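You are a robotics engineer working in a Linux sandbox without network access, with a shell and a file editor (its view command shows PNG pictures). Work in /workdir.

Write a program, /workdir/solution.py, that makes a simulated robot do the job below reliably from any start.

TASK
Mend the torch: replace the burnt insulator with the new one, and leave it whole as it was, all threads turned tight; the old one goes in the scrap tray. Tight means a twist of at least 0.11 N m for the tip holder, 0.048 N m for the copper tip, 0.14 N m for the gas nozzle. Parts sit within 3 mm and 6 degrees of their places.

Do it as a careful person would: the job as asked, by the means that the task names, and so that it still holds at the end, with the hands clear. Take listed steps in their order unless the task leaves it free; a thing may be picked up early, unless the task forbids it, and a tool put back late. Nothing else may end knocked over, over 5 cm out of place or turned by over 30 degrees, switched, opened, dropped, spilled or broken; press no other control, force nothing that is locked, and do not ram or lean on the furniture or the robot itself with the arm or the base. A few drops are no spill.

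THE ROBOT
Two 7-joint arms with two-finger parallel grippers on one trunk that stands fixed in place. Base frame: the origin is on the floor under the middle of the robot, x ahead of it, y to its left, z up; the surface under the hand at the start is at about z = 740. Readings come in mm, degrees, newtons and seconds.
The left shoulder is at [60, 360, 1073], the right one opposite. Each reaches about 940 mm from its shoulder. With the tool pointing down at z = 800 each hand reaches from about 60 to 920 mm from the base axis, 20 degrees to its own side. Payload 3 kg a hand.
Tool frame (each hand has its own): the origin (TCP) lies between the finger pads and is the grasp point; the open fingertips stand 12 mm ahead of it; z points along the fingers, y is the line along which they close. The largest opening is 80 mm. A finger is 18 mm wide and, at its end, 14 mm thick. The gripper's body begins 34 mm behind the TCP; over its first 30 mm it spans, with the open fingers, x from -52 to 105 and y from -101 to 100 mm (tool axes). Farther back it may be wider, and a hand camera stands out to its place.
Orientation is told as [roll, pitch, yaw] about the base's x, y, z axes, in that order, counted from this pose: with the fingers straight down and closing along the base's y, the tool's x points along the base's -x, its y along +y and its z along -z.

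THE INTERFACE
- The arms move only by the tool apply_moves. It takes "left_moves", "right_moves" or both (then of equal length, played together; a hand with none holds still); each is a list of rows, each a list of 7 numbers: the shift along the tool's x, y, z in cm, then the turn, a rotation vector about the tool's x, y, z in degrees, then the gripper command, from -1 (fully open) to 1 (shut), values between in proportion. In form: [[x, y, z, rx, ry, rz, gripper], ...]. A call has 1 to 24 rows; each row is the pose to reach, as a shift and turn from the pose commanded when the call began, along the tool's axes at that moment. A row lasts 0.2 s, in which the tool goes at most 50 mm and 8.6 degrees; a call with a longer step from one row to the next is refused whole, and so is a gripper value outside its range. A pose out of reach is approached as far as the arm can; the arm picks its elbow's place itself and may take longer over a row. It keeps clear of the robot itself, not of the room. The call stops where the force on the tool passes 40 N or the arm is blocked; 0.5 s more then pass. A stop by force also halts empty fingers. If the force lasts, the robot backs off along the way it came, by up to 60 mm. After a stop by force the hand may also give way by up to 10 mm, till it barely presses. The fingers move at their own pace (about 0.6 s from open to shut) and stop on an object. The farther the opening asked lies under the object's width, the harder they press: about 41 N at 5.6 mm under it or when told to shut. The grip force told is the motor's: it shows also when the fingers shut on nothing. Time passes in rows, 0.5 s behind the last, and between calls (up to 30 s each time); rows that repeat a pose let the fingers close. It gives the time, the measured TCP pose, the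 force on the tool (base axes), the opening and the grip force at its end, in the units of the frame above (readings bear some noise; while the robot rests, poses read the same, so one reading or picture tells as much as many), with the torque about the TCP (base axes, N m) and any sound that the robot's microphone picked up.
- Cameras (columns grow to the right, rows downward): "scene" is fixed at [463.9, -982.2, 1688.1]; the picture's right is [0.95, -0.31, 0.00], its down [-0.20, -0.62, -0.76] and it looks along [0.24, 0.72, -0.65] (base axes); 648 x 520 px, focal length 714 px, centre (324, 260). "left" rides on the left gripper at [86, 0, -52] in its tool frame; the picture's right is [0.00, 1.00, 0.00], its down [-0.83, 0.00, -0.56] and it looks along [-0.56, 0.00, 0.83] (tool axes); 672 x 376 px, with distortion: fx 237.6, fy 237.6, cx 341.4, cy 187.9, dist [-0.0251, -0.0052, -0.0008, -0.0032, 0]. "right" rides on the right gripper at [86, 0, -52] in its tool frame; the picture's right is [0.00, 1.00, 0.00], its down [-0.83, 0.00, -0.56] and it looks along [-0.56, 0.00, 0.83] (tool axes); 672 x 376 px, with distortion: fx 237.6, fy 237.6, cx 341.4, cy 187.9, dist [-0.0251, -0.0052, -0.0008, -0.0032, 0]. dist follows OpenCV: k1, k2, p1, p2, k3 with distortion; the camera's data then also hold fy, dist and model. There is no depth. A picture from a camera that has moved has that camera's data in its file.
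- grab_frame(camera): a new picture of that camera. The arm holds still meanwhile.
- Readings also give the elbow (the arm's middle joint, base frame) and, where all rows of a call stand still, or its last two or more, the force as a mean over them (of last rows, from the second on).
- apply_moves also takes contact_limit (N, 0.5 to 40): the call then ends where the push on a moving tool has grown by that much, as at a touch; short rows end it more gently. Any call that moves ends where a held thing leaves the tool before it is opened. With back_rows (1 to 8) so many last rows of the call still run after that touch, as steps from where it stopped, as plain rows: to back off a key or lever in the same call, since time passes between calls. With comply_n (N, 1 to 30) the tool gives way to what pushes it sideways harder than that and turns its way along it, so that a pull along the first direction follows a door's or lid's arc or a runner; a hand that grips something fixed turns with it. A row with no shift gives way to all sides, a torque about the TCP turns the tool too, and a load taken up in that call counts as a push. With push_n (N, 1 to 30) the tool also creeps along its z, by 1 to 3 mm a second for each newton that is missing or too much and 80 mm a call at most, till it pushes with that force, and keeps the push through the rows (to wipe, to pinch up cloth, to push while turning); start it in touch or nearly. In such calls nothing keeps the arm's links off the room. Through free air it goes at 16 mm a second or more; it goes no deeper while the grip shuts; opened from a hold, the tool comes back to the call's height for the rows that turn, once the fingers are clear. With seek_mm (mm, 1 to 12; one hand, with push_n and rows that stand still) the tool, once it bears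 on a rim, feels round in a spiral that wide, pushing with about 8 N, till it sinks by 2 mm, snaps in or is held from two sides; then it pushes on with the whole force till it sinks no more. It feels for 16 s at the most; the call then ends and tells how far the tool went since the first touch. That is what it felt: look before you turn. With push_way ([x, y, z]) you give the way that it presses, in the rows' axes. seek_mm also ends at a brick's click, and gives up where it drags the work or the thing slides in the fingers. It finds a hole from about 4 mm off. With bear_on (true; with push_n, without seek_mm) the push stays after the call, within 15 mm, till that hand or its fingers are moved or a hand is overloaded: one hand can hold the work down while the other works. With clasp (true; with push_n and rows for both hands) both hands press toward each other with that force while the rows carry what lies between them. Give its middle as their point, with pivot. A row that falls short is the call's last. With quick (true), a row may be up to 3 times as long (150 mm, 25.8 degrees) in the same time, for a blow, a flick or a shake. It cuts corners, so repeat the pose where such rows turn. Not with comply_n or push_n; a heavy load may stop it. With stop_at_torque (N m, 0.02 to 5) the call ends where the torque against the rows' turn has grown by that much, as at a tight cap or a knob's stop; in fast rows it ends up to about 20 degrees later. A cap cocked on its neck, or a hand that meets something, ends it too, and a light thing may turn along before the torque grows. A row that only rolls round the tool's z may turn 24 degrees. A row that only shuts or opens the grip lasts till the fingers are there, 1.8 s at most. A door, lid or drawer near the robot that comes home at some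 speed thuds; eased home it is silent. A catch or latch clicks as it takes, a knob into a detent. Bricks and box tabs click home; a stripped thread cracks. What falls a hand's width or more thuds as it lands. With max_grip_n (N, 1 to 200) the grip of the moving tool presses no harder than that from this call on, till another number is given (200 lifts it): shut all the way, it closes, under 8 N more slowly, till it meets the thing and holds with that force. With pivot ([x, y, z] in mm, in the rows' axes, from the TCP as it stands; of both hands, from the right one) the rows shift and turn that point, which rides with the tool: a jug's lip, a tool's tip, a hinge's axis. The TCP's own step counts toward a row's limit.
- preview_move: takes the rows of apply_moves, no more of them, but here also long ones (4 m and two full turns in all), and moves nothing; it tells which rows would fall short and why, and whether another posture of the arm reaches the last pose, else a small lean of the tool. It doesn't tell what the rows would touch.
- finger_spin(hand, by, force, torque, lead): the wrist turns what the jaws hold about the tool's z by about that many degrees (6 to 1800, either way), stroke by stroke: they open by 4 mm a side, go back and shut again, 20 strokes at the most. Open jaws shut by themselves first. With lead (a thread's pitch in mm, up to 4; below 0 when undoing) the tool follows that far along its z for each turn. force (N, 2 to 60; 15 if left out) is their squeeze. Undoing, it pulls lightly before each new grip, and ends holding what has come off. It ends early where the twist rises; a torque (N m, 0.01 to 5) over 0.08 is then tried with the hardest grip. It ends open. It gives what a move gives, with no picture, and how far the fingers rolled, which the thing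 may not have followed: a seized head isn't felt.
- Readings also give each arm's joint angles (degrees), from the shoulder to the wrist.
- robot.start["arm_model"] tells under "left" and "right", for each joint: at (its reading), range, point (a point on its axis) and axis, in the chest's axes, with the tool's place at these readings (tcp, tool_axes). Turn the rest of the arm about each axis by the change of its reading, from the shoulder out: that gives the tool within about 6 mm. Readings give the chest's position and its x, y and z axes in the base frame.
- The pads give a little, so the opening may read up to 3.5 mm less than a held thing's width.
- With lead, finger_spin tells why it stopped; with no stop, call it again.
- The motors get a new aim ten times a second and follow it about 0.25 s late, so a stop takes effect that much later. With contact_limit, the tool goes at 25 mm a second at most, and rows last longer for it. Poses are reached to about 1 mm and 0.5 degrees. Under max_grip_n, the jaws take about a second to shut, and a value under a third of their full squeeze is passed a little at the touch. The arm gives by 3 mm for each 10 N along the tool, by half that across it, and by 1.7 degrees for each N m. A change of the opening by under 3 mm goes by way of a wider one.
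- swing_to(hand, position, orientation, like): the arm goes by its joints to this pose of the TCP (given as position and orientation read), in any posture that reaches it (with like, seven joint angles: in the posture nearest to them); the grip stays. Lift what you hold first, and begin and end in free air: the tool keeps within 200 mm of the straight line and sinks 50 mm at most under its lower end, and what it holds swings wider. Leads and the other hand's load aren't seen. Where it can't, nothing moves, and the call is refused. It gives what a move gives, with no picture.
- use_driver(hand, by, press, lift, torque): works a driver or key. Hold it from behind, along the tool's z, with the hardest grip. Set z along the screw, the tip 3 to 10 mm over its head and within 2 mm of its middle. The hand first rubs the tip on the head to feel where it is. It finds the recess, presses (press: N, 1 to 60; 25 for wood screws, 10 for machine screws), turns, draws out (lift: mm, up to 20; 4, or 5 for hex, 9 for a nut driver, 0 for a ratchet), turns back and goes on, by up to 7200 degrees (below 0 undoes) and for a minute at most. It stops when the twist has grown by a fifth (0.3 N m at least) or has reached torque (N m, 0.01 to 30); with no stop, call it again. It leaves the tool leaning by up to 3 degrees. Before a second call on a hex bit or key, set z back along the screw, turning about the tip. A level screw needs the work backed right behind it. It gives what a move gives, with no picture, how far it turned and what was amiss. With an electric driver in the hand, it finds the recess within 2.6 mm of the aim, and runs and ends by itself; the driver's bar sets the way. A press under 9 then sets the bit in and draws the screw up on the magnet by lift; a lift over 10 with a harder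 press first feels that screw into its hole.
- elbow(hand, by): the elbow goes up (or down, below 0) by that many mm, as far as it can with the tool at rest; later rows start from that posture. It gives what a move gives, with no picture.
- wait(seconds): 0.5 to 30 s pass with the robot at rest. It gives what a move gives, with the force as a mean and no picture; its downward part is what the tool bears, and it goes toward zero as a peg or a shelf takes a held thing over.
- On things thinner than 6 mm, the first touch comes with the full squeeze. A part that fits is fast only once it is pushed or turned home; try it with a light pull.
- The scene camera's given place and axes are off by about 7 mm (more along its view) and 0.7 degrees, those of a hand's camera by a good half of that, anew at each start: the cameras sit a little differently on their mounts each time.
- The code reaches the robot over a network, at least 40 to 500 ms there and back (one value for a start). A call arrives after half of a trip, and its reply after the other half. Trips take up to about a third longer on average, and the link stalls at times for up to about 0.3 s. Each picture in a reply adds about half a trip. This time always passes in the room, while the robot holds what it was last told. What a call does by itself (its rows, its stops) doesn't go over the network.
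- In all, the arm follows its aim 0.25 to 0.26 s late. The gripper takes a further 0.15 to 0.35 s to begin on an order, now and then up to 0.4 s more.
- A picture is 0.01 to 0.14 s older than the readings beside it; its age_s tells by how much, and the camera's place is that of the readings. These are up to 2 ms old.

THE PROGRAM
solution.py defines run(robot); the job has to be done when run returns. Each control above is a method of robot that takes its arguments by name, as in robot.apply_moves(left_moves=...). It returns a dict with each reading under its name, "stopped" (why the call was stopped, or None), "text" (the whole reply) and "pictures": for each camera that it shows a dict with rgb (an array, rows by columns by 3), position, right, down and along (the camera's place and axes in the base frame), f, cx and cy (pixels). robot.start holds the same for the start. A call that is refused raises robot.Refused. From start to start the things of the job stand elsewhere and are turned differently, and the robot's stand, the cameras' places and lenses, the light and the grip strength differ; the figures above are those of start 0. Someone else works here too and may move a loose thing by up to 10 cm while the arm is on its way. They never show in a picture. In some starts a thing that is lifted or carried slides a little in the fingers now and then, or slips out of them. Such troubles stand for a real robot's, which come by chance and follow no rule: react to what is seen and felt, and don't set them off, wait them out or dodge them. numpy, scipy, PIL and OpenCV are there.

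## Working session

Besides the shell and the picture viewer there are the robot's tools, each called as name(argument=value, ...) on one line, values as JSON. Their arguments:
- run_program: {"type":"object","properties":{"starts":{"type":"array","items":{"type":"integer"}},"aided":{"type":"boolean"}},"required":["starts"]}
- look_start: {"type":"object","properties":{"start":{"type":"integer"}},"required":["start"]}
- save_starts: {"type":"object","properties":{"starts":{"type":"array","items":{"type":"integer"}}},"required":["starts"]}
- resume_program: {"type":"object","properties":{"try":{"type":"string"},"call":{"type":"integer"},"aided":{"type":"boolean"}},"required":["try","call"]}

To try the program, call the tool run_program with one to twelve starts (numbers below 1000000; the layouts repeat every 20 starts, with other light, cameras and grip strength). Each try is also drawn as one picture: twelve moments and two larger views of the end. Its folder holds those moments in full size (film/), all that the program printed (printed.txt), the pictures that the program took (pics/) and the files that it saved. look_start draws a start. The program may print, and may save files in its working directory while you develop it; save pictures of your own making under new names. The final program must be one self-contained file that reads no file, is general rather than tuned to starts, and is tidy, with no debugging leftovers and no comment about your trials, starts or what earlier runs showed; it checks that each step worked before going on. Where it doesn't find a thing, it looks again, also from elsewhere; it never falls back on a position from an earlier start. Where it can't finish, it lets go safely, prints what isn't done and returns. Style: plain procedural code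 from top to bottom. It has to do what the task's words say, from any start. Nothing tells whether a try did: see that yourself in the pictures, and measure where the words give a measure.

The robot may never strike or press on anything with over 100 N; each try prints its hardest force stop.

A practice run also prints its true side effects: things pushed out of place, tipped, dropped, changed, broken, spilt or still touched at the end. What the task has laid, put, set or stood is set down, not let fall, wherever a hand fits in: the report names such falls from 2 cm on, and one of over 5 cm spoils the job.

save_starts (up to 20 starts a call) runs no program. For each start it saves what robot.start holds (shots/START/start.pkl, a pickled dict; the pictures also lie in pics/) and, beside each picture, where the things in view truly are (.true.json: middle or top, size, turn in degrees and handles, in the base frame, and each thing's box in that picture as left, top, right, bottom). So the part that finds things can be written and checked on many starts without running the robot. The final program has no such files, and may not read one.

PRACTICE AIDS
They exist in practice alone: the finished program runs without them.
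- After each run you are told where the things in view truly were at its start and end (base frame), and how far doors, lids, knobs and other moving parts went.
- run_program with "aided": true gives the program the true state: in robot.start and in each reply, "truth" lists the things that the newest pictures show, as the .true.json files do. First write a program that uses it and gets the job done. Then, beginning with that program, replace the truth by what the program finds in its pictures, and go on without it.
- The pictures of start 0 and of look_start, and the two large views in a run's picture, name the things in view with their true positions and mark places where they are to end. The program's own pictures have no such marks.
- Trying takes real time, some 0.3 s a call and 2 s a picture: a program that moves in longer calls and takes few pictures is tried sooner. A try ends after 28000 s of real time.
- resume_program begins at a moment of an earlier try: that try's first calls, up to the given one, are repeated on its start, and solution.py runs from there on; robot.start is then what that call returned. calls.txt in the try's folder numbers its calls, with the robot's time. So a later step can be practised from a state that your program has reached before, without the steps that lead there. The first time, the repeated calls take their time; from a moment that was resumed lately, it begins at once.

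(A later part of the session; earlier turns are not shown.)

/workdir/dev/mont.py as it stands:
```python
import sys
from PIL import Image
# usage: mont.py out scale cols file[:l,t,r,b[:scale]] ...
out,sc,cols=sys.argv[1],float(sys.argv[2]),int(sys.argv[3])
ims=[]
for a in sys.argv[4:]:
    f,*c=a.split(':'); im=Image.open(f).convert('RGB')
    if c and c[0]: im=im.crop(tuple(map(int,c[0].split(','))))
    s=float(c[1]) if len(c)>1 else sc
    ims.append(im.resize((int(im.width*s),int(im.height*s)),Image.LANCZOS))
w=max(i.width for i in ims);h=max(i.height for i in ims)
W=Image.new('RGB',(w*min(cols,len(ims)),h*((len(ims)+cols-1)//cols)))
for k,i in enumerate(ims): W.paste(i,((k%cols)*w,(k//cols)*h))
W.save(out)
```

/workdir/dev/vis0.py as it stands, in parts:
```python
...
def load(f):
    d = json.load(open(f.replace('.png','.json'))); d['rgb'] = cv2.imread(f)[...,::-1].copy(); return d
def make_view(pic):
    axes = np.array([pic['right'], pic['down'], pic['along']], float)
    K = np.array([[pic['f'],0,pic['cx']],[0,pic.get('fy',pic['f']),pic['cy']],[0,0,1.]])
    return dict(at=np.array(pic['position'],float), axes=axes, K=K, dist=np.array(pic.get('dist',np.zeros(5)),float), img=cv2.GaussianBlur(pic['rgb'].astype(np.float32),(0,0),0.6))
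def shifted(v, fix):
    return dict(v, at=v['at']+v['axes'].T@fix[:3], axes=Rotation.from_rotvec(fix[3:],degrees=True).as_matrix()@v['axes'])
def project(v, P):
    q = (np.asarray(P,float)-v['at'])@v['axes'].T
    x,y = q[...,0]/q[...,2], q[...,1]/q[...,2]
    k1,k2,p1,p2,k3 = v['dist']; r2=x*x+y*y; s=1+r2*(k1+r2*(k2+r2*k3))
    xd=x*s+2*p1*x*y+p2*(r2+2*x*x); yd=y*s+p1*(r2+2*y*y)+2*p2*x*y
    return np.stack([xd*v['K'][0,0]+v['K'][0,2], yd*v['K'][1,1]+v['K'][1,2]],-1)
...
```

View /workdir/start0/pics/000_scene.png

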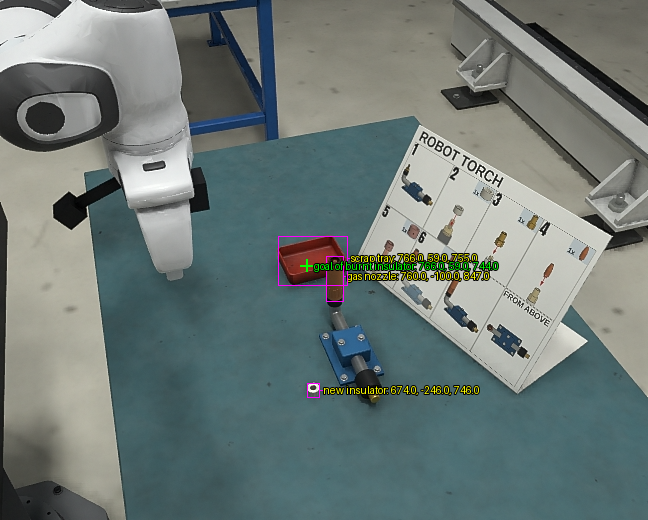

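```bash
cd /workdir; python dev/mont.py /tmp/m.png 1.2 2 runs/012_start0/pics/008_right.png runs/012_start0/pics/010_right.png runs/012_start0/pics/012_right.png runs/012_start0/pics/014_right.png 2>&1 | tail -1; ls runs/012_start0/pics | grep png; for r in 002 004 005 008 009; do echo $r; ls runs/${r}_start0/pics | grep png | tr '\n' ' '; echo; done
```

```text
FileNotFoundError: [Errno 2] No such file or directory: 'runs/012_start0/pics/008_right.png'
000_left.png
000_right.png
000_scene.png
003_right.png
004_left.png
005_scene.png
007_right.png
010_right.png
012_right.png
014_right.png
002
000_left.png 000_right.png 000_scene.png 002_right.png 005_right.png 009_right.png 012_right.png 013_scene.png 
004
000_left.png 000_right.png 000_scene.png 015_right.png 018_right.png 021_right.png 023_right.png 024_scene.png 
005
032_right.png 036_right.png 039_right.png 045_right.png 048_right.png 054_right.png 059_right.png 065_right.png 067_right.png 078_right.png 
008
096_right.png 099_right.png 102_right.png 108_right.png 115_right.png 119_right.png 123_right.png 132_right.png 134_right.png 
009
135_right.png 142_right.png 163_right.png 165_right.png 168_right.png 194_right.png 196_right.png 199_right.png 203_right.png 208_right.png 213_right.png 214_right.png 
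```

```bash
cd /workdir; R=runs/012_start0/pics; python dev/mont.py /tmp/m.png 1.2 2 $R/003_right.png $R/004_left.png $R/007_right.png $R/010_right.png $R/012_right.png $R/014_right.png
python dev/mont.py /tmp/m2.png 0.8 3 runs/005_start0/pics/{032,036,039,045,048,054,059,065,067,078}_right.png runs/008_start0/pics/{096,099,102,108,115,119,123,132}_right.png
```

```text
(no output)
```

View /tmp/m.png

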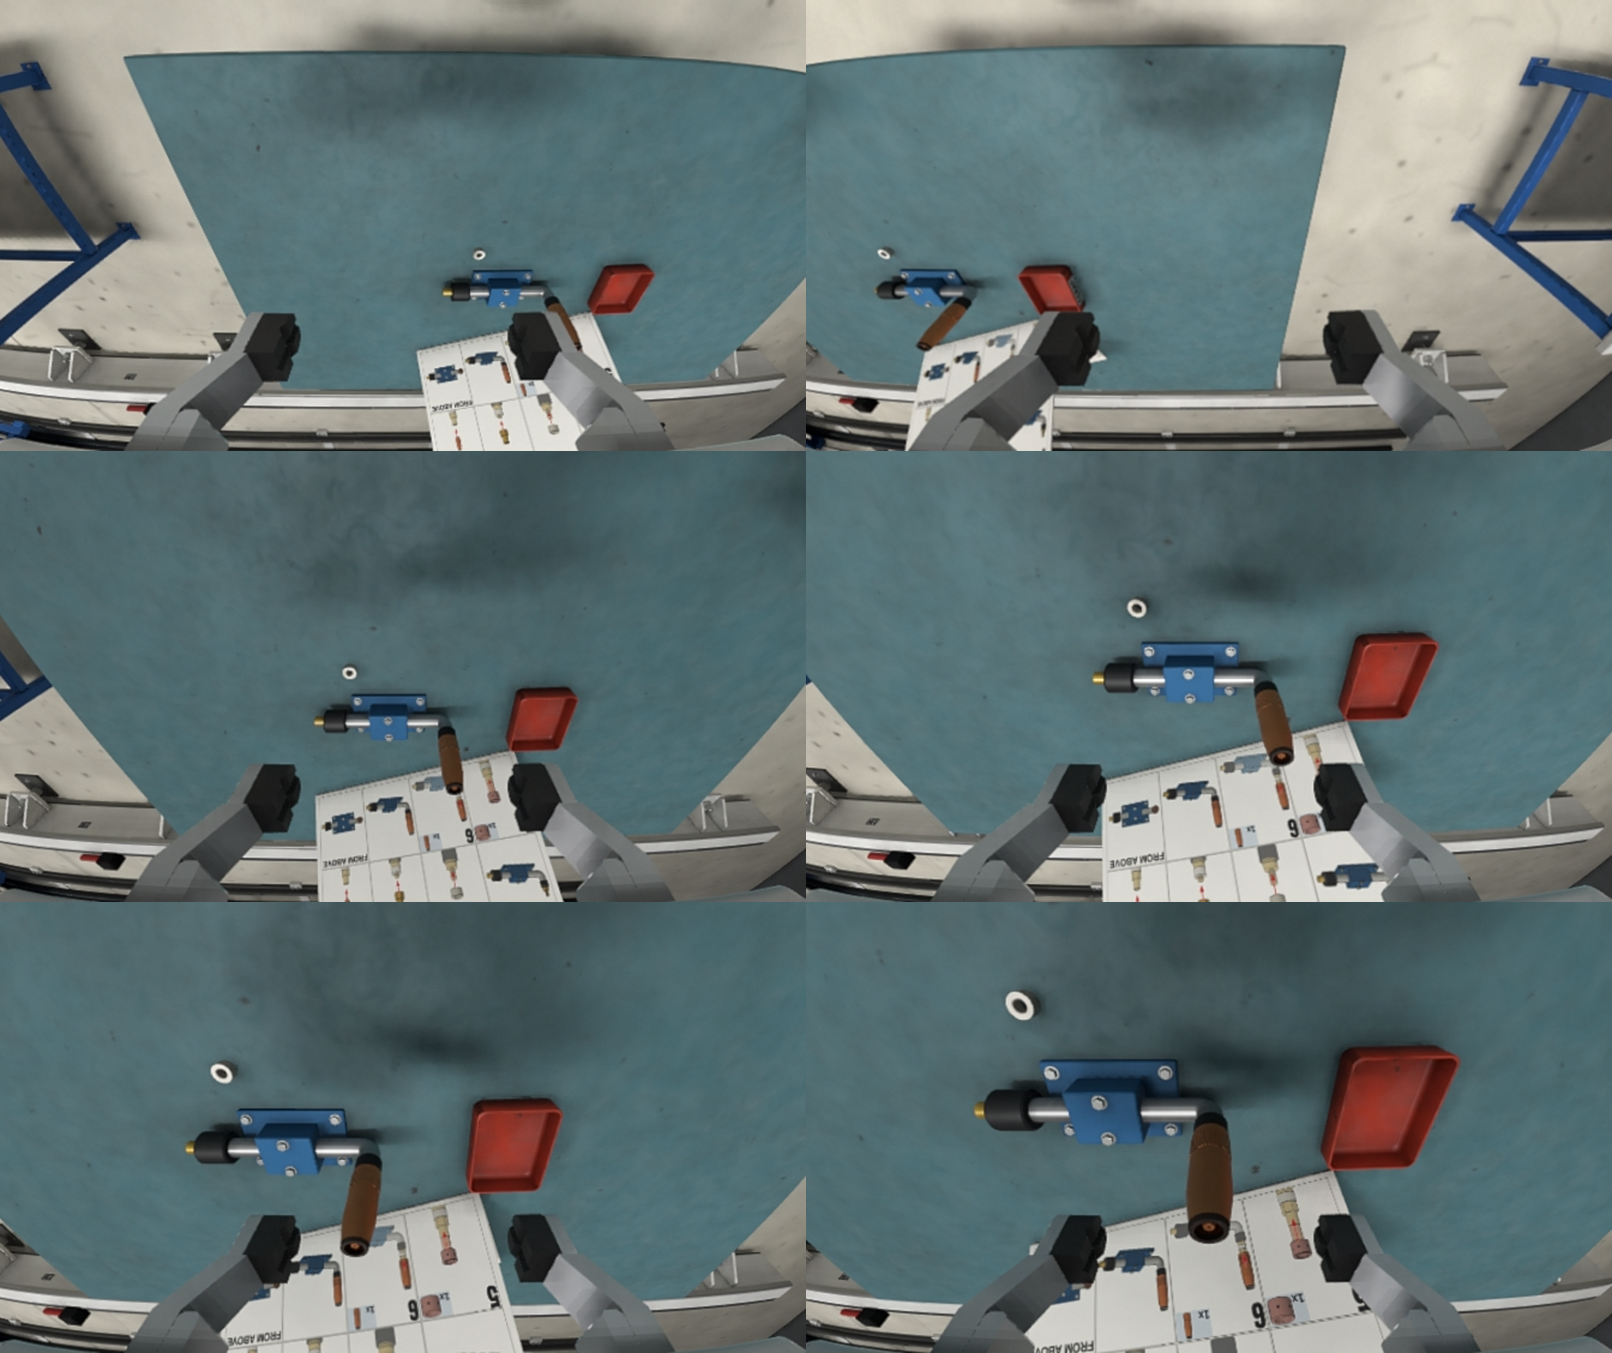

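View /tmp/m2.png

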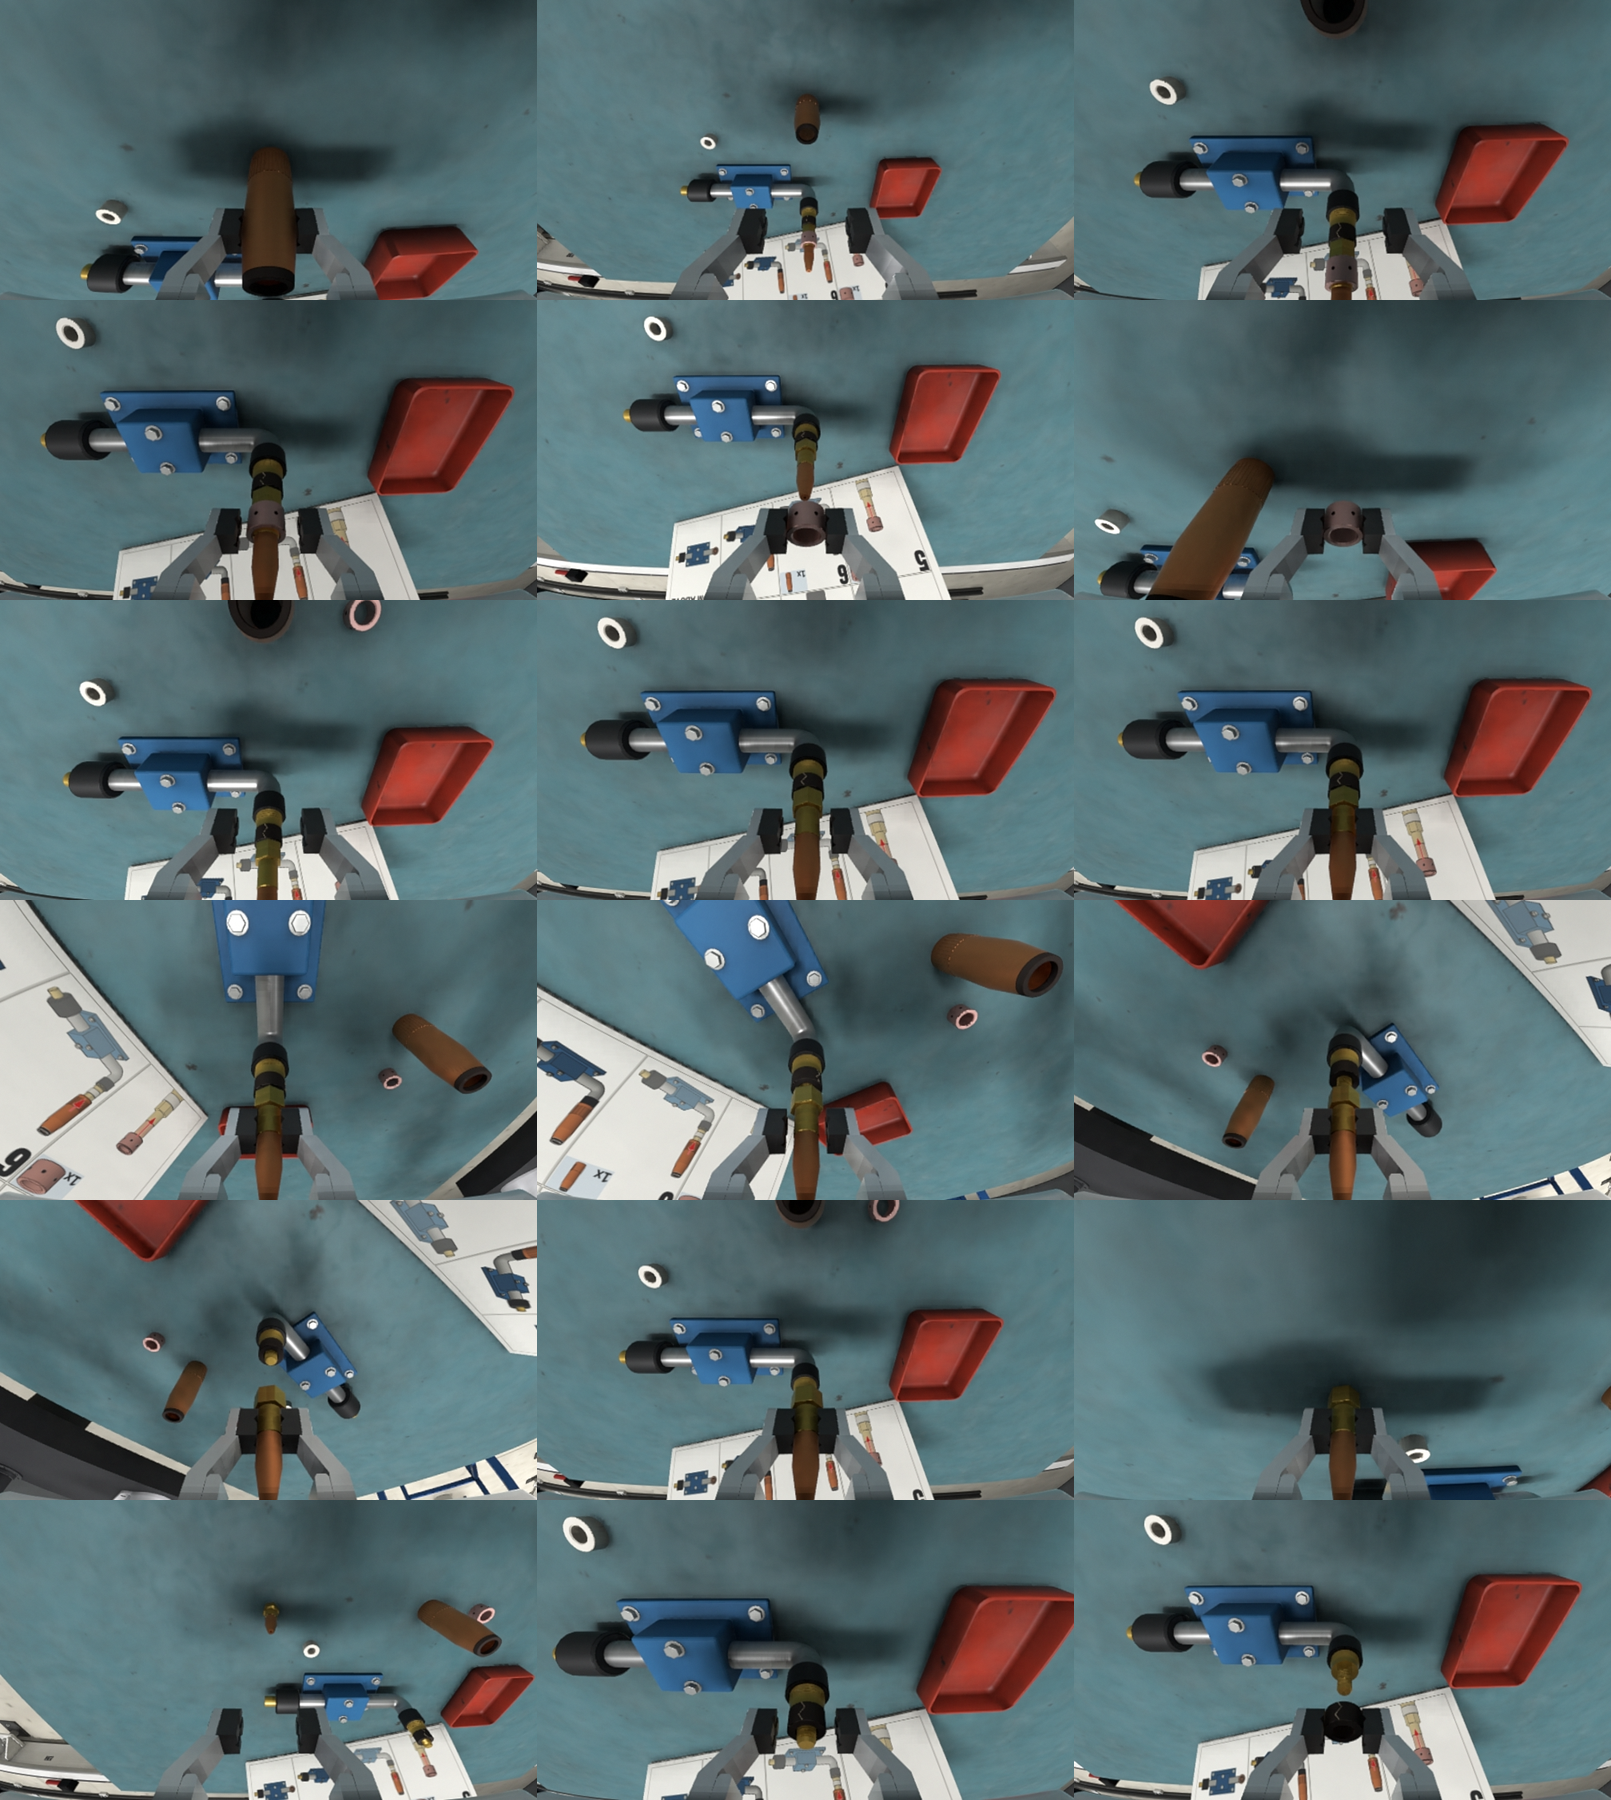

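```bash
cd /workdir; python - <<'E'
import pickle,json,numpy as np
s=pickle.load(open('shots/0/start.pkl','rb'))
print(s.keys())
for h in ('left','right'):
    m=s['arm_model'][h]
    print(h, m.keys() if isinstance(m,dict) else type(m))
    print(json.dumps(m)[:1500])
for k in range(20):
    s=pickle.load(open(f'shots/{k}/start.pkl','rb'))
    d=json.load(open(f'runs/{"012" if k<10 else "013"}_start{k}/survey.json'))
    T=d['T']
    print(k,d['h'],s['left_position'],s['right_position'],s['chest position'],{n[:7]:(t.get('centre',t.get('top')),t['yaw']) for n,t in T.items() if n!='scrap'})
E
cat dev/ortho.py; cat dev/e9.py | head -40
```

```text
dict_keys(['stopped', 'text', 'time', 'left_position', 'left_orientation', 'left_ft_force', 'left_wrist_torque', 'left_opening', 'left_finger_force', 'left_joint angles', 'left_elbow', 'right_position', 'right_orientation', 'right_ft_force', 'right_wrist_torque', 'right_opening', 'right_finger_force', 'right_joint angles', 'right_elbow', 'chest position', 'chest axes', 'pictures', 'arm_model'])
left dict_keys(['at', 'range', 'point', 'axis', 'slides', 'tcp', 'tool_axes'])
{"at": [24.08, -5.32, 5.45, 123.88, 0.58, 61.42, 29.24], "range": [[-164.0, 164.0], [-99.0, 99.0], [-164.0, 164.0], [6.0, 174.0], [-164.0, 164.0], [-33.0, 179.0], [-209.0, 119.0]], "point": [[60.0, 360.0, 0.0], [60.0, 360.0, 0.0], [33.3, 372.0, 314.6], [104.7, 331.4, 322.3], [433.0, 146.7, 211.0], [433.0, 146.7, 211.0], [509.8, 103.7, 103.9]], "axis": [[0.0, 0.0, -1.0], [0.4081, 0.9129, 0.0], [0.0846, -0.0378, -0.9957], [0.4926, 0.8702, 0.0088], [-0.7662, 0.4289, 0.4785], [0.4885, 0.8726, 0.0], [0.0001, -0.0001, 1.0]], "slides": [false, false, false, false, false, false, false], "tcp": [509.7, 103.7, 3.9], "tool_axes": [[-1.0, 0.0, 0.0001], [0.0, 1.0, 0.0001],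 [-0.0001, 0.0001, -1.0]]}
right dict_keys(['at', 'range', 'point', 'axis', 'slides', 'tcp', 'tool_axes'])
{"at": [0.99, -24.46, 4.31, 129.11, 1.84, 75.29, 4.45], "range": [[-164.0, 164.0], [-99.0, 99.0], [-164.0, 164.0], [6.0, 174.0], [-164.0, 164.0], [-33.0, 179.0], [-209.0, 119.0]], "point": [[60.0, -360.0, 0.0], [60.0, -360.0, 0.0], [-70.8, -362.3, 287.6], [4.0, -354.8, 321.7], [394.9, -321.7, 304.0], [394.9, -321.7, 304.0], [482.7, -314.9, 197.0]], "axis": [[0.0, 0.0, 1.0], [-0.0173, 0.9999, 0.0], [-0.414, -0.0072, 0.9103], [-0.0856, 0.9958, -0.0311], [0.9643, 0.0749, -0.2539], [-0.0775, 0.997, 0.0], [0.0001, 0.0, -1.0]], "slides": [false, false, false, false, false, false, false], "tcp": [482.7, -314.9, 97.0], "tool_axes": [[-1.0, 0.0, -0.0001], [0.0, 1.0, 0.0], [0.0001, 0.0, -1.0]]}
0 right [509.7, 103.6, 1076.9] [482.5, -314.9, 1169.9] [-0.1, -0.0, 1072.9] {'new ins': ([674.0, -246.0, 746.0], 96.0), 'gas noz': ([760.0, -100.0, 847.0], -90.0), 'scrap t': ([766.0, 59.0, 755.0], -178.0), 'leaflet': ([1011.0, -127.0, 873.0], -70.0), 'copper ': ([760.0, -100.0, 870.0], -90.0)}
1 right [520.5, 123.0, 1145.1] [485.1, -226.3, 1119.2] [0.0, -0.1, 1073.1] {'new ins': ([841.0, 0.0, 746.0], 108.0), 'gas noz': ([810.0, -100.0, 847.0], -90.0), 'scrap t': ([713.0, -59.0, 755.0], -86.0), 'leaflet': ([1015.0, -231.0, 873.0], -93.0), 'copper ': ([810.0, -100.0, 870.0], -90.0)}
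2 right [513.1, 152.2, 1149.0] [511.7, -370.1, 1148.3] [-0.2, 0.0, 1072.9] {'new ins': ([535.0, -206.0, 746.0], 121.0), 'gas noz': ([760.0, -100.0, 847.0], -90.0), 'scrap t': ([676.0, -79.0, 755.0], 70.0), 'leaflet': ([1014.0, 3.0, 873.0], -108.0), 'copper ': ([760.0, -100.0, 870.0], -90.0)}
3 right [595.5, 137.2, 1171.1] [617.2, -292.6, 1142.1] [-0.2, 0.0, 1073.1] {'new ins': ([864.0, 39.0, 746.0], 17.0), 'gas noz': ([810.0, -100.0, 847.0], -90.0), 'scrap t': ([702.0, -58.0, 755.0], -94.0), 'leaflet': ([1088.0, -159.0, 873.0], -95.0), 'copper ': ([810.0, -100.0, 870.0], -90.0)}
4 right [569.7, 199.3, 1074.8] [565.4, -346.3, 1104.7] [0.0, -0.0, 1072.9] {'new ins': ([794.0, -89.0, 746.0], 56.0), 'copper ': ([710.0, -50.0, 870.0], -90.0), 'gas noz': ([710.0, -50.0, 847.0], -90.0), 'scrap t': ([739.0, 54.0, 755.0], 112.0), 'leaflet': ([973.0, -153.0, 873.0], -87.0)}
5 right [605.9, 298.6, 1069.1] [564.5, -287.5, 1113.4] [0.0, -0.0, 1073.0] {'new ins': ([832.0, -80.0, 746.0], 92.0), 'gas noz': ([760.0, 0.0, 847.0], -90.0), 'scrap t': ([647.0, 103.0, 755.0], -24.0), 'leaflet': ([1048.0, 92.0, 873.0], -90.0), 'copper ': ([760.0, 0.0, 870.0], -90.0)}
6 right [517.5, 160.7, 1116.2] [555.9, -323.0, 1137.1] [0.0, 0.0, 1073.1] {'new ins': ([567.0, -151.0, 746.0], 29.0), 'gas noz': ([710.0, 0.0, 847.0], -90.0), 'scrap t': ([708.0, 74.0, 755.0], -166.0), 'leaflet': ([956.0, -20.0, 873.0], -96.0), 'copper ': ([710.0, 0.0, 870.0], -90.0)}
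7 left [563.4, 301.0, 1125.1] [514.3, -126.1, 1082.4] [-0.1, 0.2, 1072.9] {'new ins': ([794.0, 43.0, 746.0], -142.0), 'gas noz': ([710.0, 50.0, 847.0], -90.0), 'scrap t': ([662.0, 165.0, 755.0], -118.0), 'leaflet': ([1020.0, 36.0, 873.0], -91.0), 'copper ': ([710.0, 50.0, 870.0], -90.0)}
8 right [608.6, 164.7, 1099.8] [561.9, -319.6, 1135.9] [0.1, -0.0, 1072.9] {'new ins': ([669.0, -236.0, 746.0], 54.0), 'gas noz': ([760.0, -100.0, 847.0], -90.0), 'scrap t': ([681.0, 12.0, 755.0], -153.0), 'leaflet': ([963.0, -107.0, 873.0], -82.0), 'copper ': ([760.0, -100.0, 870.0], -90.0)}
9 right [660.1, 208.3, 1145.8] [497.3, -296.5, 1105.0] [0.0, 0.0, 1073.2] {'new ins': ([829.0, -189.0, 746.0], 105.0), 'gas noz': ([760.0, 0.0, 847.0], -90.0), 'scrap t': ([669.0, 62.0, 755.0], 65.0), 'leaflet': ([995.0, 51.0, 873.0], -80.0), 'copper ': ([760.0, 0.0, 870.0], -90.0)}
10 right [529.1, 122.9, 1158.1] [527.5, -303.3, 1121.3] [-0.2, -0.1, 1073.1] {'new ins': ([554.0, -133.0, 746.0], 167.0), 'gas noz': ([660.0, -50.0, 847.0], -90.0), 'scrap t': ([700.0, 24.0, 755.0], -6.0), 'leaflet': ([934.0, 0.0, 873.0], -87.0), 'copper ': ([660.0, -50.0, 870.0], -90.0)}
11 right [660.8, 208.2, 1170.6] [531.5, -344.6, 1071.0] [-0.0, 0.0, 1073.1] {'new ins': ([669.0, -184.0, 746.0], 126.0), 'gas noz': ([760.0, -50.0, 847.0], -90.0), 'scrap t': ([733.0, 47.0, 755.0], 87.0), 'leaflet': ([952.0, -177.0, 873.0], -90.0), 'copper ': ([760.0, -50.0, 870.0], -90.0)}
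12 left [562.5, 245.5, 1147.8] [551.5, -112.1, 1077.0] [-0.0, -0.0, 1073.0] {'new ins': ([576.0, 104.0, 746.0], -116.0), 'gas noz': ([610.0, 50.0, 847.0], -90.0), 'scrap t': ([452.0, 168.0, 755.0], 99.0), 'leaflet': ([899.0, 61.0, 873.0], -97.0), 'copper ': ([610.0, 50.0, 870.0], -90.0)}
13 right [546.1, 114.8, 1073.6] [616.3, -312.7, 1096.3] [0.1, 0.0, 1072.8] {'new ins': ([737.0, -1.0, 746.0], -120.0), 'gas noz': ([710.0, -100.0, 847.0], -90.0), 'scrap t': ([553.0, -159.0, 755.0], -72.0), 'leaflet': ([932.0, -190.0, 873.0], -104.0), 'copper ': ([710.0, -100.0, 870.0], -90.0)}
14 left [491.2, 256.8, 1085.6] [572.9, -128.3, 1123.1] [-0.1, 0.1, 1072.8] {'new ins': ([523.0, 176.0, 746.0], -168.0), 'gas noz': ([660.0, 50.0, 847.0], -90.0), 'scrap t': ([630.0, 233.0, 755.0], -86.0), 'leaflet': ([897.0, -28.0, 873.0], -76.0), 'copper ': ([660.0, 50.0, 870.0], -90.0)}
15 right [631.6, 179.9, 1169.3] [508.7, -358.2, 1145.4] [0.1, 0.0, 1073.1] {'new ins': ([648.0, -36.0, 746.0], 90.0), 'copper ': ([760.0, -100.0, 870.0], -90.0), 'gas noz': ([760.0, -100.0, 847.0], -90.0), 'scrap t': ([842.0, -73.0, 755.0], -123.0), 'leaflet': ([1050.0, -38.0, 873.0], -87.0)}
16 right [579.3, 160.9, 1089.5] [557.7, -363.9, 1100.9] [0.0, 0.2, 1072.9] {'new ins': ([597.0, -99.0, 746.0], -41.0), 'gas noz': ([710.0, -100.0, 847.0], -90.0), 'scrap t': ([775.0, -5.0, 755.0], -122.0), 'leaflet': ([1004.0, -67.0, 873.0], -91.0), 'copper ': ([710.0, -100.0, 870.0], -90.0)}
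17 right [557.2, 191.5, 1077.4] [456.1, -301.4, 1094.1] [-0.1, 0.0, 1073.0] {'new ins': ([501.0, -104.0, 746.0], -55.0), 'gas noz': ([660.0, -100.0, 847.0], -90.0), 'scrap t': ([588.0, -1.0, 755.0], -115.0), 'leaflet': ([898.0, -258.0, 873.0], -104.0), 'copper ': ([660.0, -100.0, 870.0], -90.0)}
18 left [488.5, 202.2, 1074.8] [505.8, -247.4, 1113.7] [-0.1, 0.0, 1072.9] {'new ins': ([642.0, 90.0, 746.0], 48.0), 'gas noz': ([660.0, 50.0, 847.0], -90.0), 'scrap t': ([468.0, -44.0, 755.0], -56.0), 'leaflet': ([821.0, 126.0, 873.0], -87.0), 'copper ': ([660.0, 50.0, 870.0], -90.0)}
19 left [436.7, 270.3, 1100.3] [636.0, -272.7, 1085.3] [-0.0, 0.0, 1073.1] {'new ins': ([664.0, 97.0, 746.0], -13.0), 'gas noz': ([710.0, 50.0, 847.0], -90.0), 'scrap t': ([574.0, 57.0, 755.0], 106.0), 'leaflet': ([948.0, -17.0, 873.0], -95.0), 'copper ': ([710.0, 50.0, 870.0], -90.0)}
import pickle,numpy as np,cv2
out=pickle.load(open('hand.pkl','rb'))
def proj(c,P):
    q=(P-c['position'])@np.array([c['right'],c['down'],c['along']]).T
    uv,_=cv2.projectPoints(q.reshape(-1,3),np.zeros(3),np.zeros(3),np.array([[c['f'],0,c['cx']],[0,c['fy'],c['cy']],[0,0,1]]),c['dist'])
    return uv.reshape(*P.shape[:-1],2).astype(np.float32)
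ims=[]
for k,ax in ((0,0),(1,1),(4,1)):
    c,(p,R)=out[k]
    a,z=np.meshgrid(np.arange(-150,150,.5),np.arange(-260,40,.5))
    P=p+a[...,None]*R[:,ax]+z[...,None]*R[:,2]
    uv=proj(c,P); im=cv2.remap(c['rgb'],uv[...,0],uv[...,1],cv2.INTER_CUBIC)
    for t in range(-150,150,25): cv2.line(im,((t+150)*2,0),((t+150)*2,600),(255,0,0) if t==0 else (0,160,0),1); cv2.putText(im,str(t),((t+150)*2,595),0,.4,(255,0,0))
    for t in range(-250,40,25): cv2.line(im,(0,(t+260)*2),(600,(t+260)*2),(255,0,0) if t==0 else (0,160,0),1); cv2.putText(im,str(t),(0,(t+260)*2),0,.4,(255,0,0))
    ims.append(im); print(R.T@(c['position']-p))
cv2.imwrite('/tmp/c.png',np.hstack(ims)[...,::-1])
def run(robot):
    T = {t['name']: t for t in robot.start['truth']}
    nx, ny, _ = T['gas nozzle']['centre']
    h, o, s = ('right', 'left', -1) if ny <= 0 else ('left', 'right', 1)
    begin(robot, o, -1); go([420, -s*380, 1100], Y(0))
    r = S['r']; begin(robot, h, -1)
    shots = []
    def shot(c=None):
        r = robot.grab_frame(camera=c or h)
        T.update({t['name']: t for t in r['truth']})
        shots.append((c or h, {k: v for k, v in r['pictures'][c or h].items() if k != 'rgb'}, S['r'][h+'_position'], S['r'][h+'_orientation']))
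    go([420, s*380, 1100], Y(0)); shot(); shot(o); shot('scene')
    go([nx-230, ny+s*60, 1050], Y(0)); shot()
    go([nx-110, ny+s*60, 1000], Y(0)); shot()
    go([nx-110, ny-s*40, 960], Y(0)); shot()
    go([nx-40, ny, 925], Y(0)); shot()
    json.dump(dict(T=T, h=h), open('survey.json', 'w'))
```

```bash
cd /workdir/dev; python - <<'E'
from vis0 import *
ims=[]
for f,zs in (('012_start0/pics/014_right',(748,772,792)),('008_start0/pics/099_right',(748,772,792))):
    v=shifted(make_view(load('../runs/'+f+'.png')),np.array([2.1,-.5,-3,.1,-.35,-.1]))
    row=[]
    for z in zs:
        x,y=np.meshgrid(np.arange(-100,100,.5),np.arange(50,-250,-.5))
        uv=project(v,np.stack([x+760,y-100,x*0+z],-1)).astype(np.float32)
        im=cv2.remap(v['img'],uv[...,0],uv[...,1],cv2.INTER_CUBIC)
        for t in range(-100,100,25): cv2.line(im,((t+100)*2,0),((t+100)*2,600),(255,255,0) if t==0 else (0,160,0),1); cv2.putText(im,str(t),((t+100)*2,595),0,.4,(255,255,0))
        for t in range(-225,50,25): cv2.line(im,(0,(50-t)*2),(400,(50-t)*2),(255,255,0) if t==0 else (0,160,0),1); cv2.putText(im,str(t),(0,(50-t)*2),0,.4,(255,255,0))
        row.append(im)
    ims.append(np.hstack(row))
cv2.imwrite('/tmp/c.png',np.vstack(ims)[...,::-1])
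E
```

```text
[ WARN:0@0.843] global loadsave.cpp:1063 imwrite_ Unsupported depth image for selected encoder is fallbacked to CV_8U.
```

View /tmp/c.png

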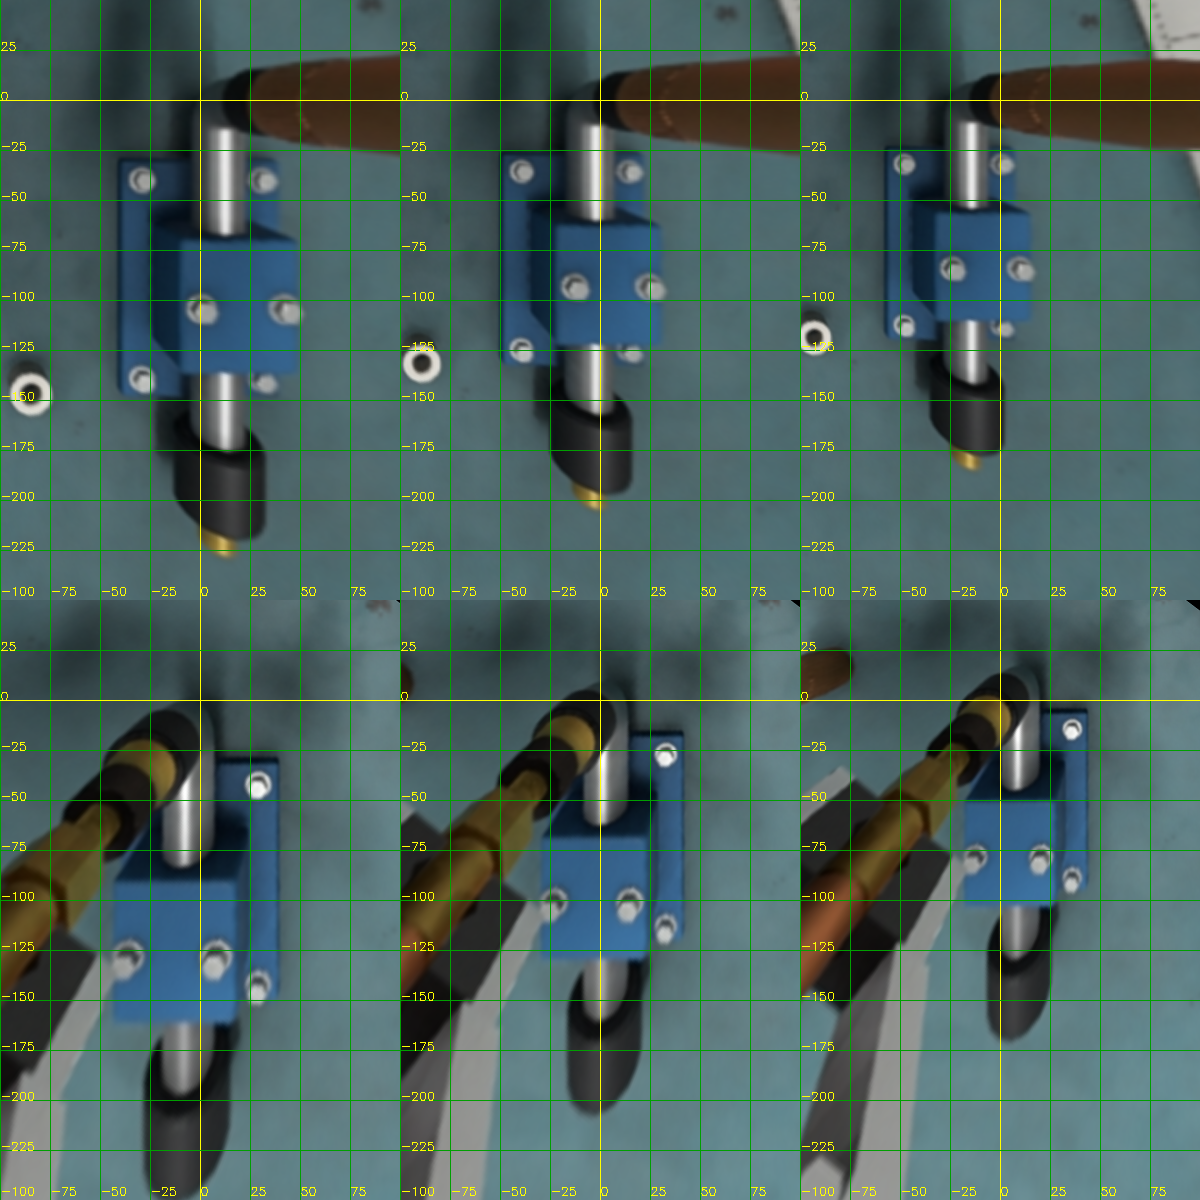

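```bash
cd /workdir; cat runs/0{05,06,07,08,09,10,11}_start0/printed.txt | grep -o "op [0-9.]* [0-9.]* [a-zA-Z].*" | cut -d' ' -f4- | sed 's/[0-9.]\+/N/g' | sort | uniq -c | sort -rn | cut -c1-420 | head -20; tail -32 runs/011_start0/printed.txt | cut -c1-260; cat dev/e8.py
```

```text
      3 stopped in row N (right hand): the force on the tool changed by as much as was asked; the  
      2 stopped in row N (right hand): the held thing left the tool; the commanded pose is now the measured one ['stopped in row N (right hand): the held thing left the tool; the commanded pose is now the measured one']
      2 stopped in row N (right hand): the force on the tool changed by as much as was asked; the commanded pose now lies on the row's line, as far along as the tool got ["stopped in row N (right hand): the force on the tool changed by as much as was asked; the commanded pose now lies on the row's line, as far along as the tool got"]
      1 stopped in row N (right hand): the force on the tool passed its limit at N N (the readings are from after the stop); the commanded pose is now the measured one ['stops so far: N, the hardest at N N', 'stopped in row N (right hand): the force on the tool passed its limit at N N (the readings are from after the stop); the commanded pose is now the measured one']
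      1 stopped in row N (right hand): the force on the tool passed its limit at N N (the readings are from after the stop); the commanded pose is now the measured one ['stopped in row N (right hand): the force on the tool passed its limit at N N (the readings are from after the stop); the commanded pose is now the measured one']
      1 stopped in row N (right hand): the force on the tool passed its limit at N N (the reading 
      1 stopped in row N (right hand): the force on the tool changed by as much as was asked; the commanded pose now lies on the row's line, as far along as the tool got ['stops so far: N, the hardest at N N', "stopped in row N (right hand): the force on the tool changed by as much as was asked; the commanded pose now lies on the row's line, as far along as the tool got"]
      1 it has come off its thread and is still held ['fingers rolled: -N', 'strokes: N', 'stopped: it has come off its thread and is still held']
go t 492.0 [760.1, -99.9, 854.2] [-0.1, 0.0, -41.6] F [-1.5, -3.4, 0.4] T [0.01, 0.04, 0.12] op 12.3 22.9  
  truth nins [690, -241, 746] y97 t0; gdif [619, -37, 747] y-90 t0; thol [760, -100, 844] y139 t0; ctip [760, -100, 870] y139 t0; gnoz [619, -102, 781] y-105 t0; bins [756, 39, 750] y-90 t0
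go t 492.9 [760.2, -100.0, 854.2] [-0.1, 0.0, -47.5] F [-2.1, -2.4, 0.6] T [0.02, 0.0, 0.14] op 12.3 22.5  
go t 493.7 [760.2, -100.1, 854.2] [0.0, 0.0, -53.3] F [0.0, -1.6, -0.3] T [-0.01, 0.01, 0.16] op 12.3 23.3  
go t 494.6 [760.5, -100.6, 854.3] [-0.1, 0.0, -59.4] F [-2.4, -2.5, 1.2] T [0.06, 0.0, 0.11] op 12.5 23.6  
go t 495.4 [760.4, -100.7, 854.3] [-0.1, 0.1, -65.5] F [-2.0, -2.7, 0.0] T [0.03, -0.01, 0.04] op 12.7 24.0  
  truth nins [690, -241, 746] y97 t0; gdif [619, -37, 747] y-90 t0; thol [760, -100, 844] y131 t0; ctip [760, -100, 870] y131 t0; gnoz [619, -102, 781] y-105 t0; bins [756, 39, 750] y-90 t0
go t 496.4 [760.1, -100.2, 854.3] [-0.3, 0.2, -71.2] F [-4.9, -2.3, 0.1] T [0.02, -0.03, 0.07] op 12.6 24.7  
go t 497.2 [760.1, -100.1, 854.3] [-0.1, -0.1, -77.6] F [-5.1, -4.6, 1.4] T [0.01, 0.0, 0.0] op 12.9 23.9  
go t 498.0 [760.2, -100.1, 854.3] [-0.2, -0.1, -83.4] F [-5.5, -2.3, 0.0] T [0.0, -0.01, 0.03] op 12.2 22.2  
go t 498.8 [760.1, -99.9, 854.3] [-0.2, -0.1, -89.0] F [-3.4, -2.7, 0.2] T [-0.01, -0.01, 0.08] op 12.2 22.9  
  truth nins [690, -241, 746] y97 t0; gdif [619, -37, 747] y-90 t0; thol [760, -100, 844] y131 t0; ctip [760, -100, 870] y131 t0; gnoz [619, -102, 781] y-105 t0; bins [756, 39, 750] y-90 t0
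   Tz [0.09, 0.1, 0.11, 0.1] 0.1
stroke t 507.8 [760.7, -99.2, 855.2] [0.0, 0.0, 39.6] F [0.1, 2.3, 1.9] T [0.03, 0.0, 0.06] op 12.4 29.3  
go t 508.6 [760.3, -99.6, 855.2] [0.0, -0.1, 33.5] F [-1.1, 1.0, 2.2] T [0.01, 0.0, 0.04] op 12.4 29.1  
go t 509.4 [760.2, -99.7, 855.1] [0.0, -0.1, 27.5] F [-0.3, 1.2, 4.0] T [0.0, 0.02, 0.0] op 12.4 27.7  
go t 510.2 [760.1, -100.0, 855.4] [0.0, 0.0, 21.6] F [-3.0, 0.5, 1.1] T [0.0, 0.01, 0.1] op 12.4 27.3  
go t 511.1 [760.6, -99.8, 855.4] [0.0, 0.0, 15.6] F [-2.4, 1.5, 1.2] T [-0.06, 0.02, 0.16] op 12.4 27.8  
go t 511.9 [760.7, -99.9, 855.0] [0.0, 0.1, 9.7] F [-1.9, 2.1, -0.6] T [-0.04, -0.02, 0.15] op 12.2 28.5  
   Tz [0.11, 0.12, 0.08, 0.1] 0.103
  truth nins [690, -241, 746] y97 t0; gdif [619, -37, 747] y-90 t0; thol [760, -100, 844] y131 t0; ctip [760, -100, 870] y131 t0; gnoz [619, -102, 781] y-105 t0; bins [756, 39, 750] y-90 t0
stroke t 519.7 [760.0, -99.9, 854.6] [0.0, 0.0, 39.5] F [-0.3, 0.3, 0.0] T [0.02, 0.04, 0.14] op 12.1 41.0  
go t 520.5 [760.2, -99.8, 854.6] [0.0, 0.0, 33.2] F [-2.8, 1.4, 0.0] T [0.02, 0.02, 0.02] op 12.4 40.5  
go t 521.3 [759.7, -100.1, 854.6] [0.1, -0.1, 27.3] F [1.0, 2.8, -0.1] T [-0.02, -0.04, 0.01] op 12.1 41.6  
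go t 522.2 [760.1, -99.9, 854.6] [0.0, -0.1, 21.5] F [1.1, 2.6, -0.5] T [-0.04, 0.03, 0.17] op 12.1 40.8  
go t 523.1 [759.6, -100.1, 854.6] [0.0, -0.2, 15.7] F [-0.6, 2.1, 0.0] T [-0.01, -0.02, 0.24] op 12.2 40.7  
go t 523.9 [760.0, -100.0, 854.6] [0.0, -0.1, 9.9] F [-2.4, 2.7, 0.9] T [0.03, 0.04, 0.18] op 12.1 41.3  
   Tz [0.13, 0.16, 0.16, 0.08] 0.133
  truth nins [690, -241, 746] y97 t0; gdif [619, -37, 747] y-90 t0; thol [760, -100, 844] y131 t0; ctip [760, -100, 870] y131 t0; gnoz [619, -102, 781] y-105 t0; bins [756, 39, 750] y-90 t0
grip t 529.7 [760.5, -100.9, 854.5] [0.0, -0.1, 9.5] F [-1.03, 0.27, 0.12] T [0.02, -0.01, 0.0] op 25.5 0.1  
go t 530.7 [758.9, -102.6, 899.0] [0.0, -0.1, 9.5] F [0.7, -0.2, -0.1] T [-0.02, -0.01, -0.03] op 25.5 0.0  
  truth nins [690, -241, 746] y97 t0; gdif [619, -37, 747] y-90 t0; thol [760, -100, 844] y131 t0; ctip [760, -100, 870] y131 t0; gnoz [619, -102, 781] y-105 t0; bins [756, 39, 750] y-90 t0
def run(robot):
    begin(robot, 'right', 1)
    S['R']=Y(-60); S['p']=np.array([760,-100,855.6]); S['yaw']=-60
    r = stroke(60,-60,-0.3,g_of(21), stop_at_torque=0.1); snap()
    r = stroke(90,30,-0.3,g_of(21), stop_at_torque=0.1); snap()
    a = S['r']['right_orientation'][2]
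    for k in range(20):
        a -= 6
        go([760,-100,855.], Y(a))
        if k%4==3: snap()
    torque()
    for f in (32, 41):
        S['yaw']=a
        stroke(40,39,0,g_of(21), max_grip_n=f); a=39
        for k in range(5):
            a -= 6
            go([760,-100,855.], Y(a)); 
        torque(); snap()
    grip(g_of(25),2); go([760,-100,900]); snap()
```

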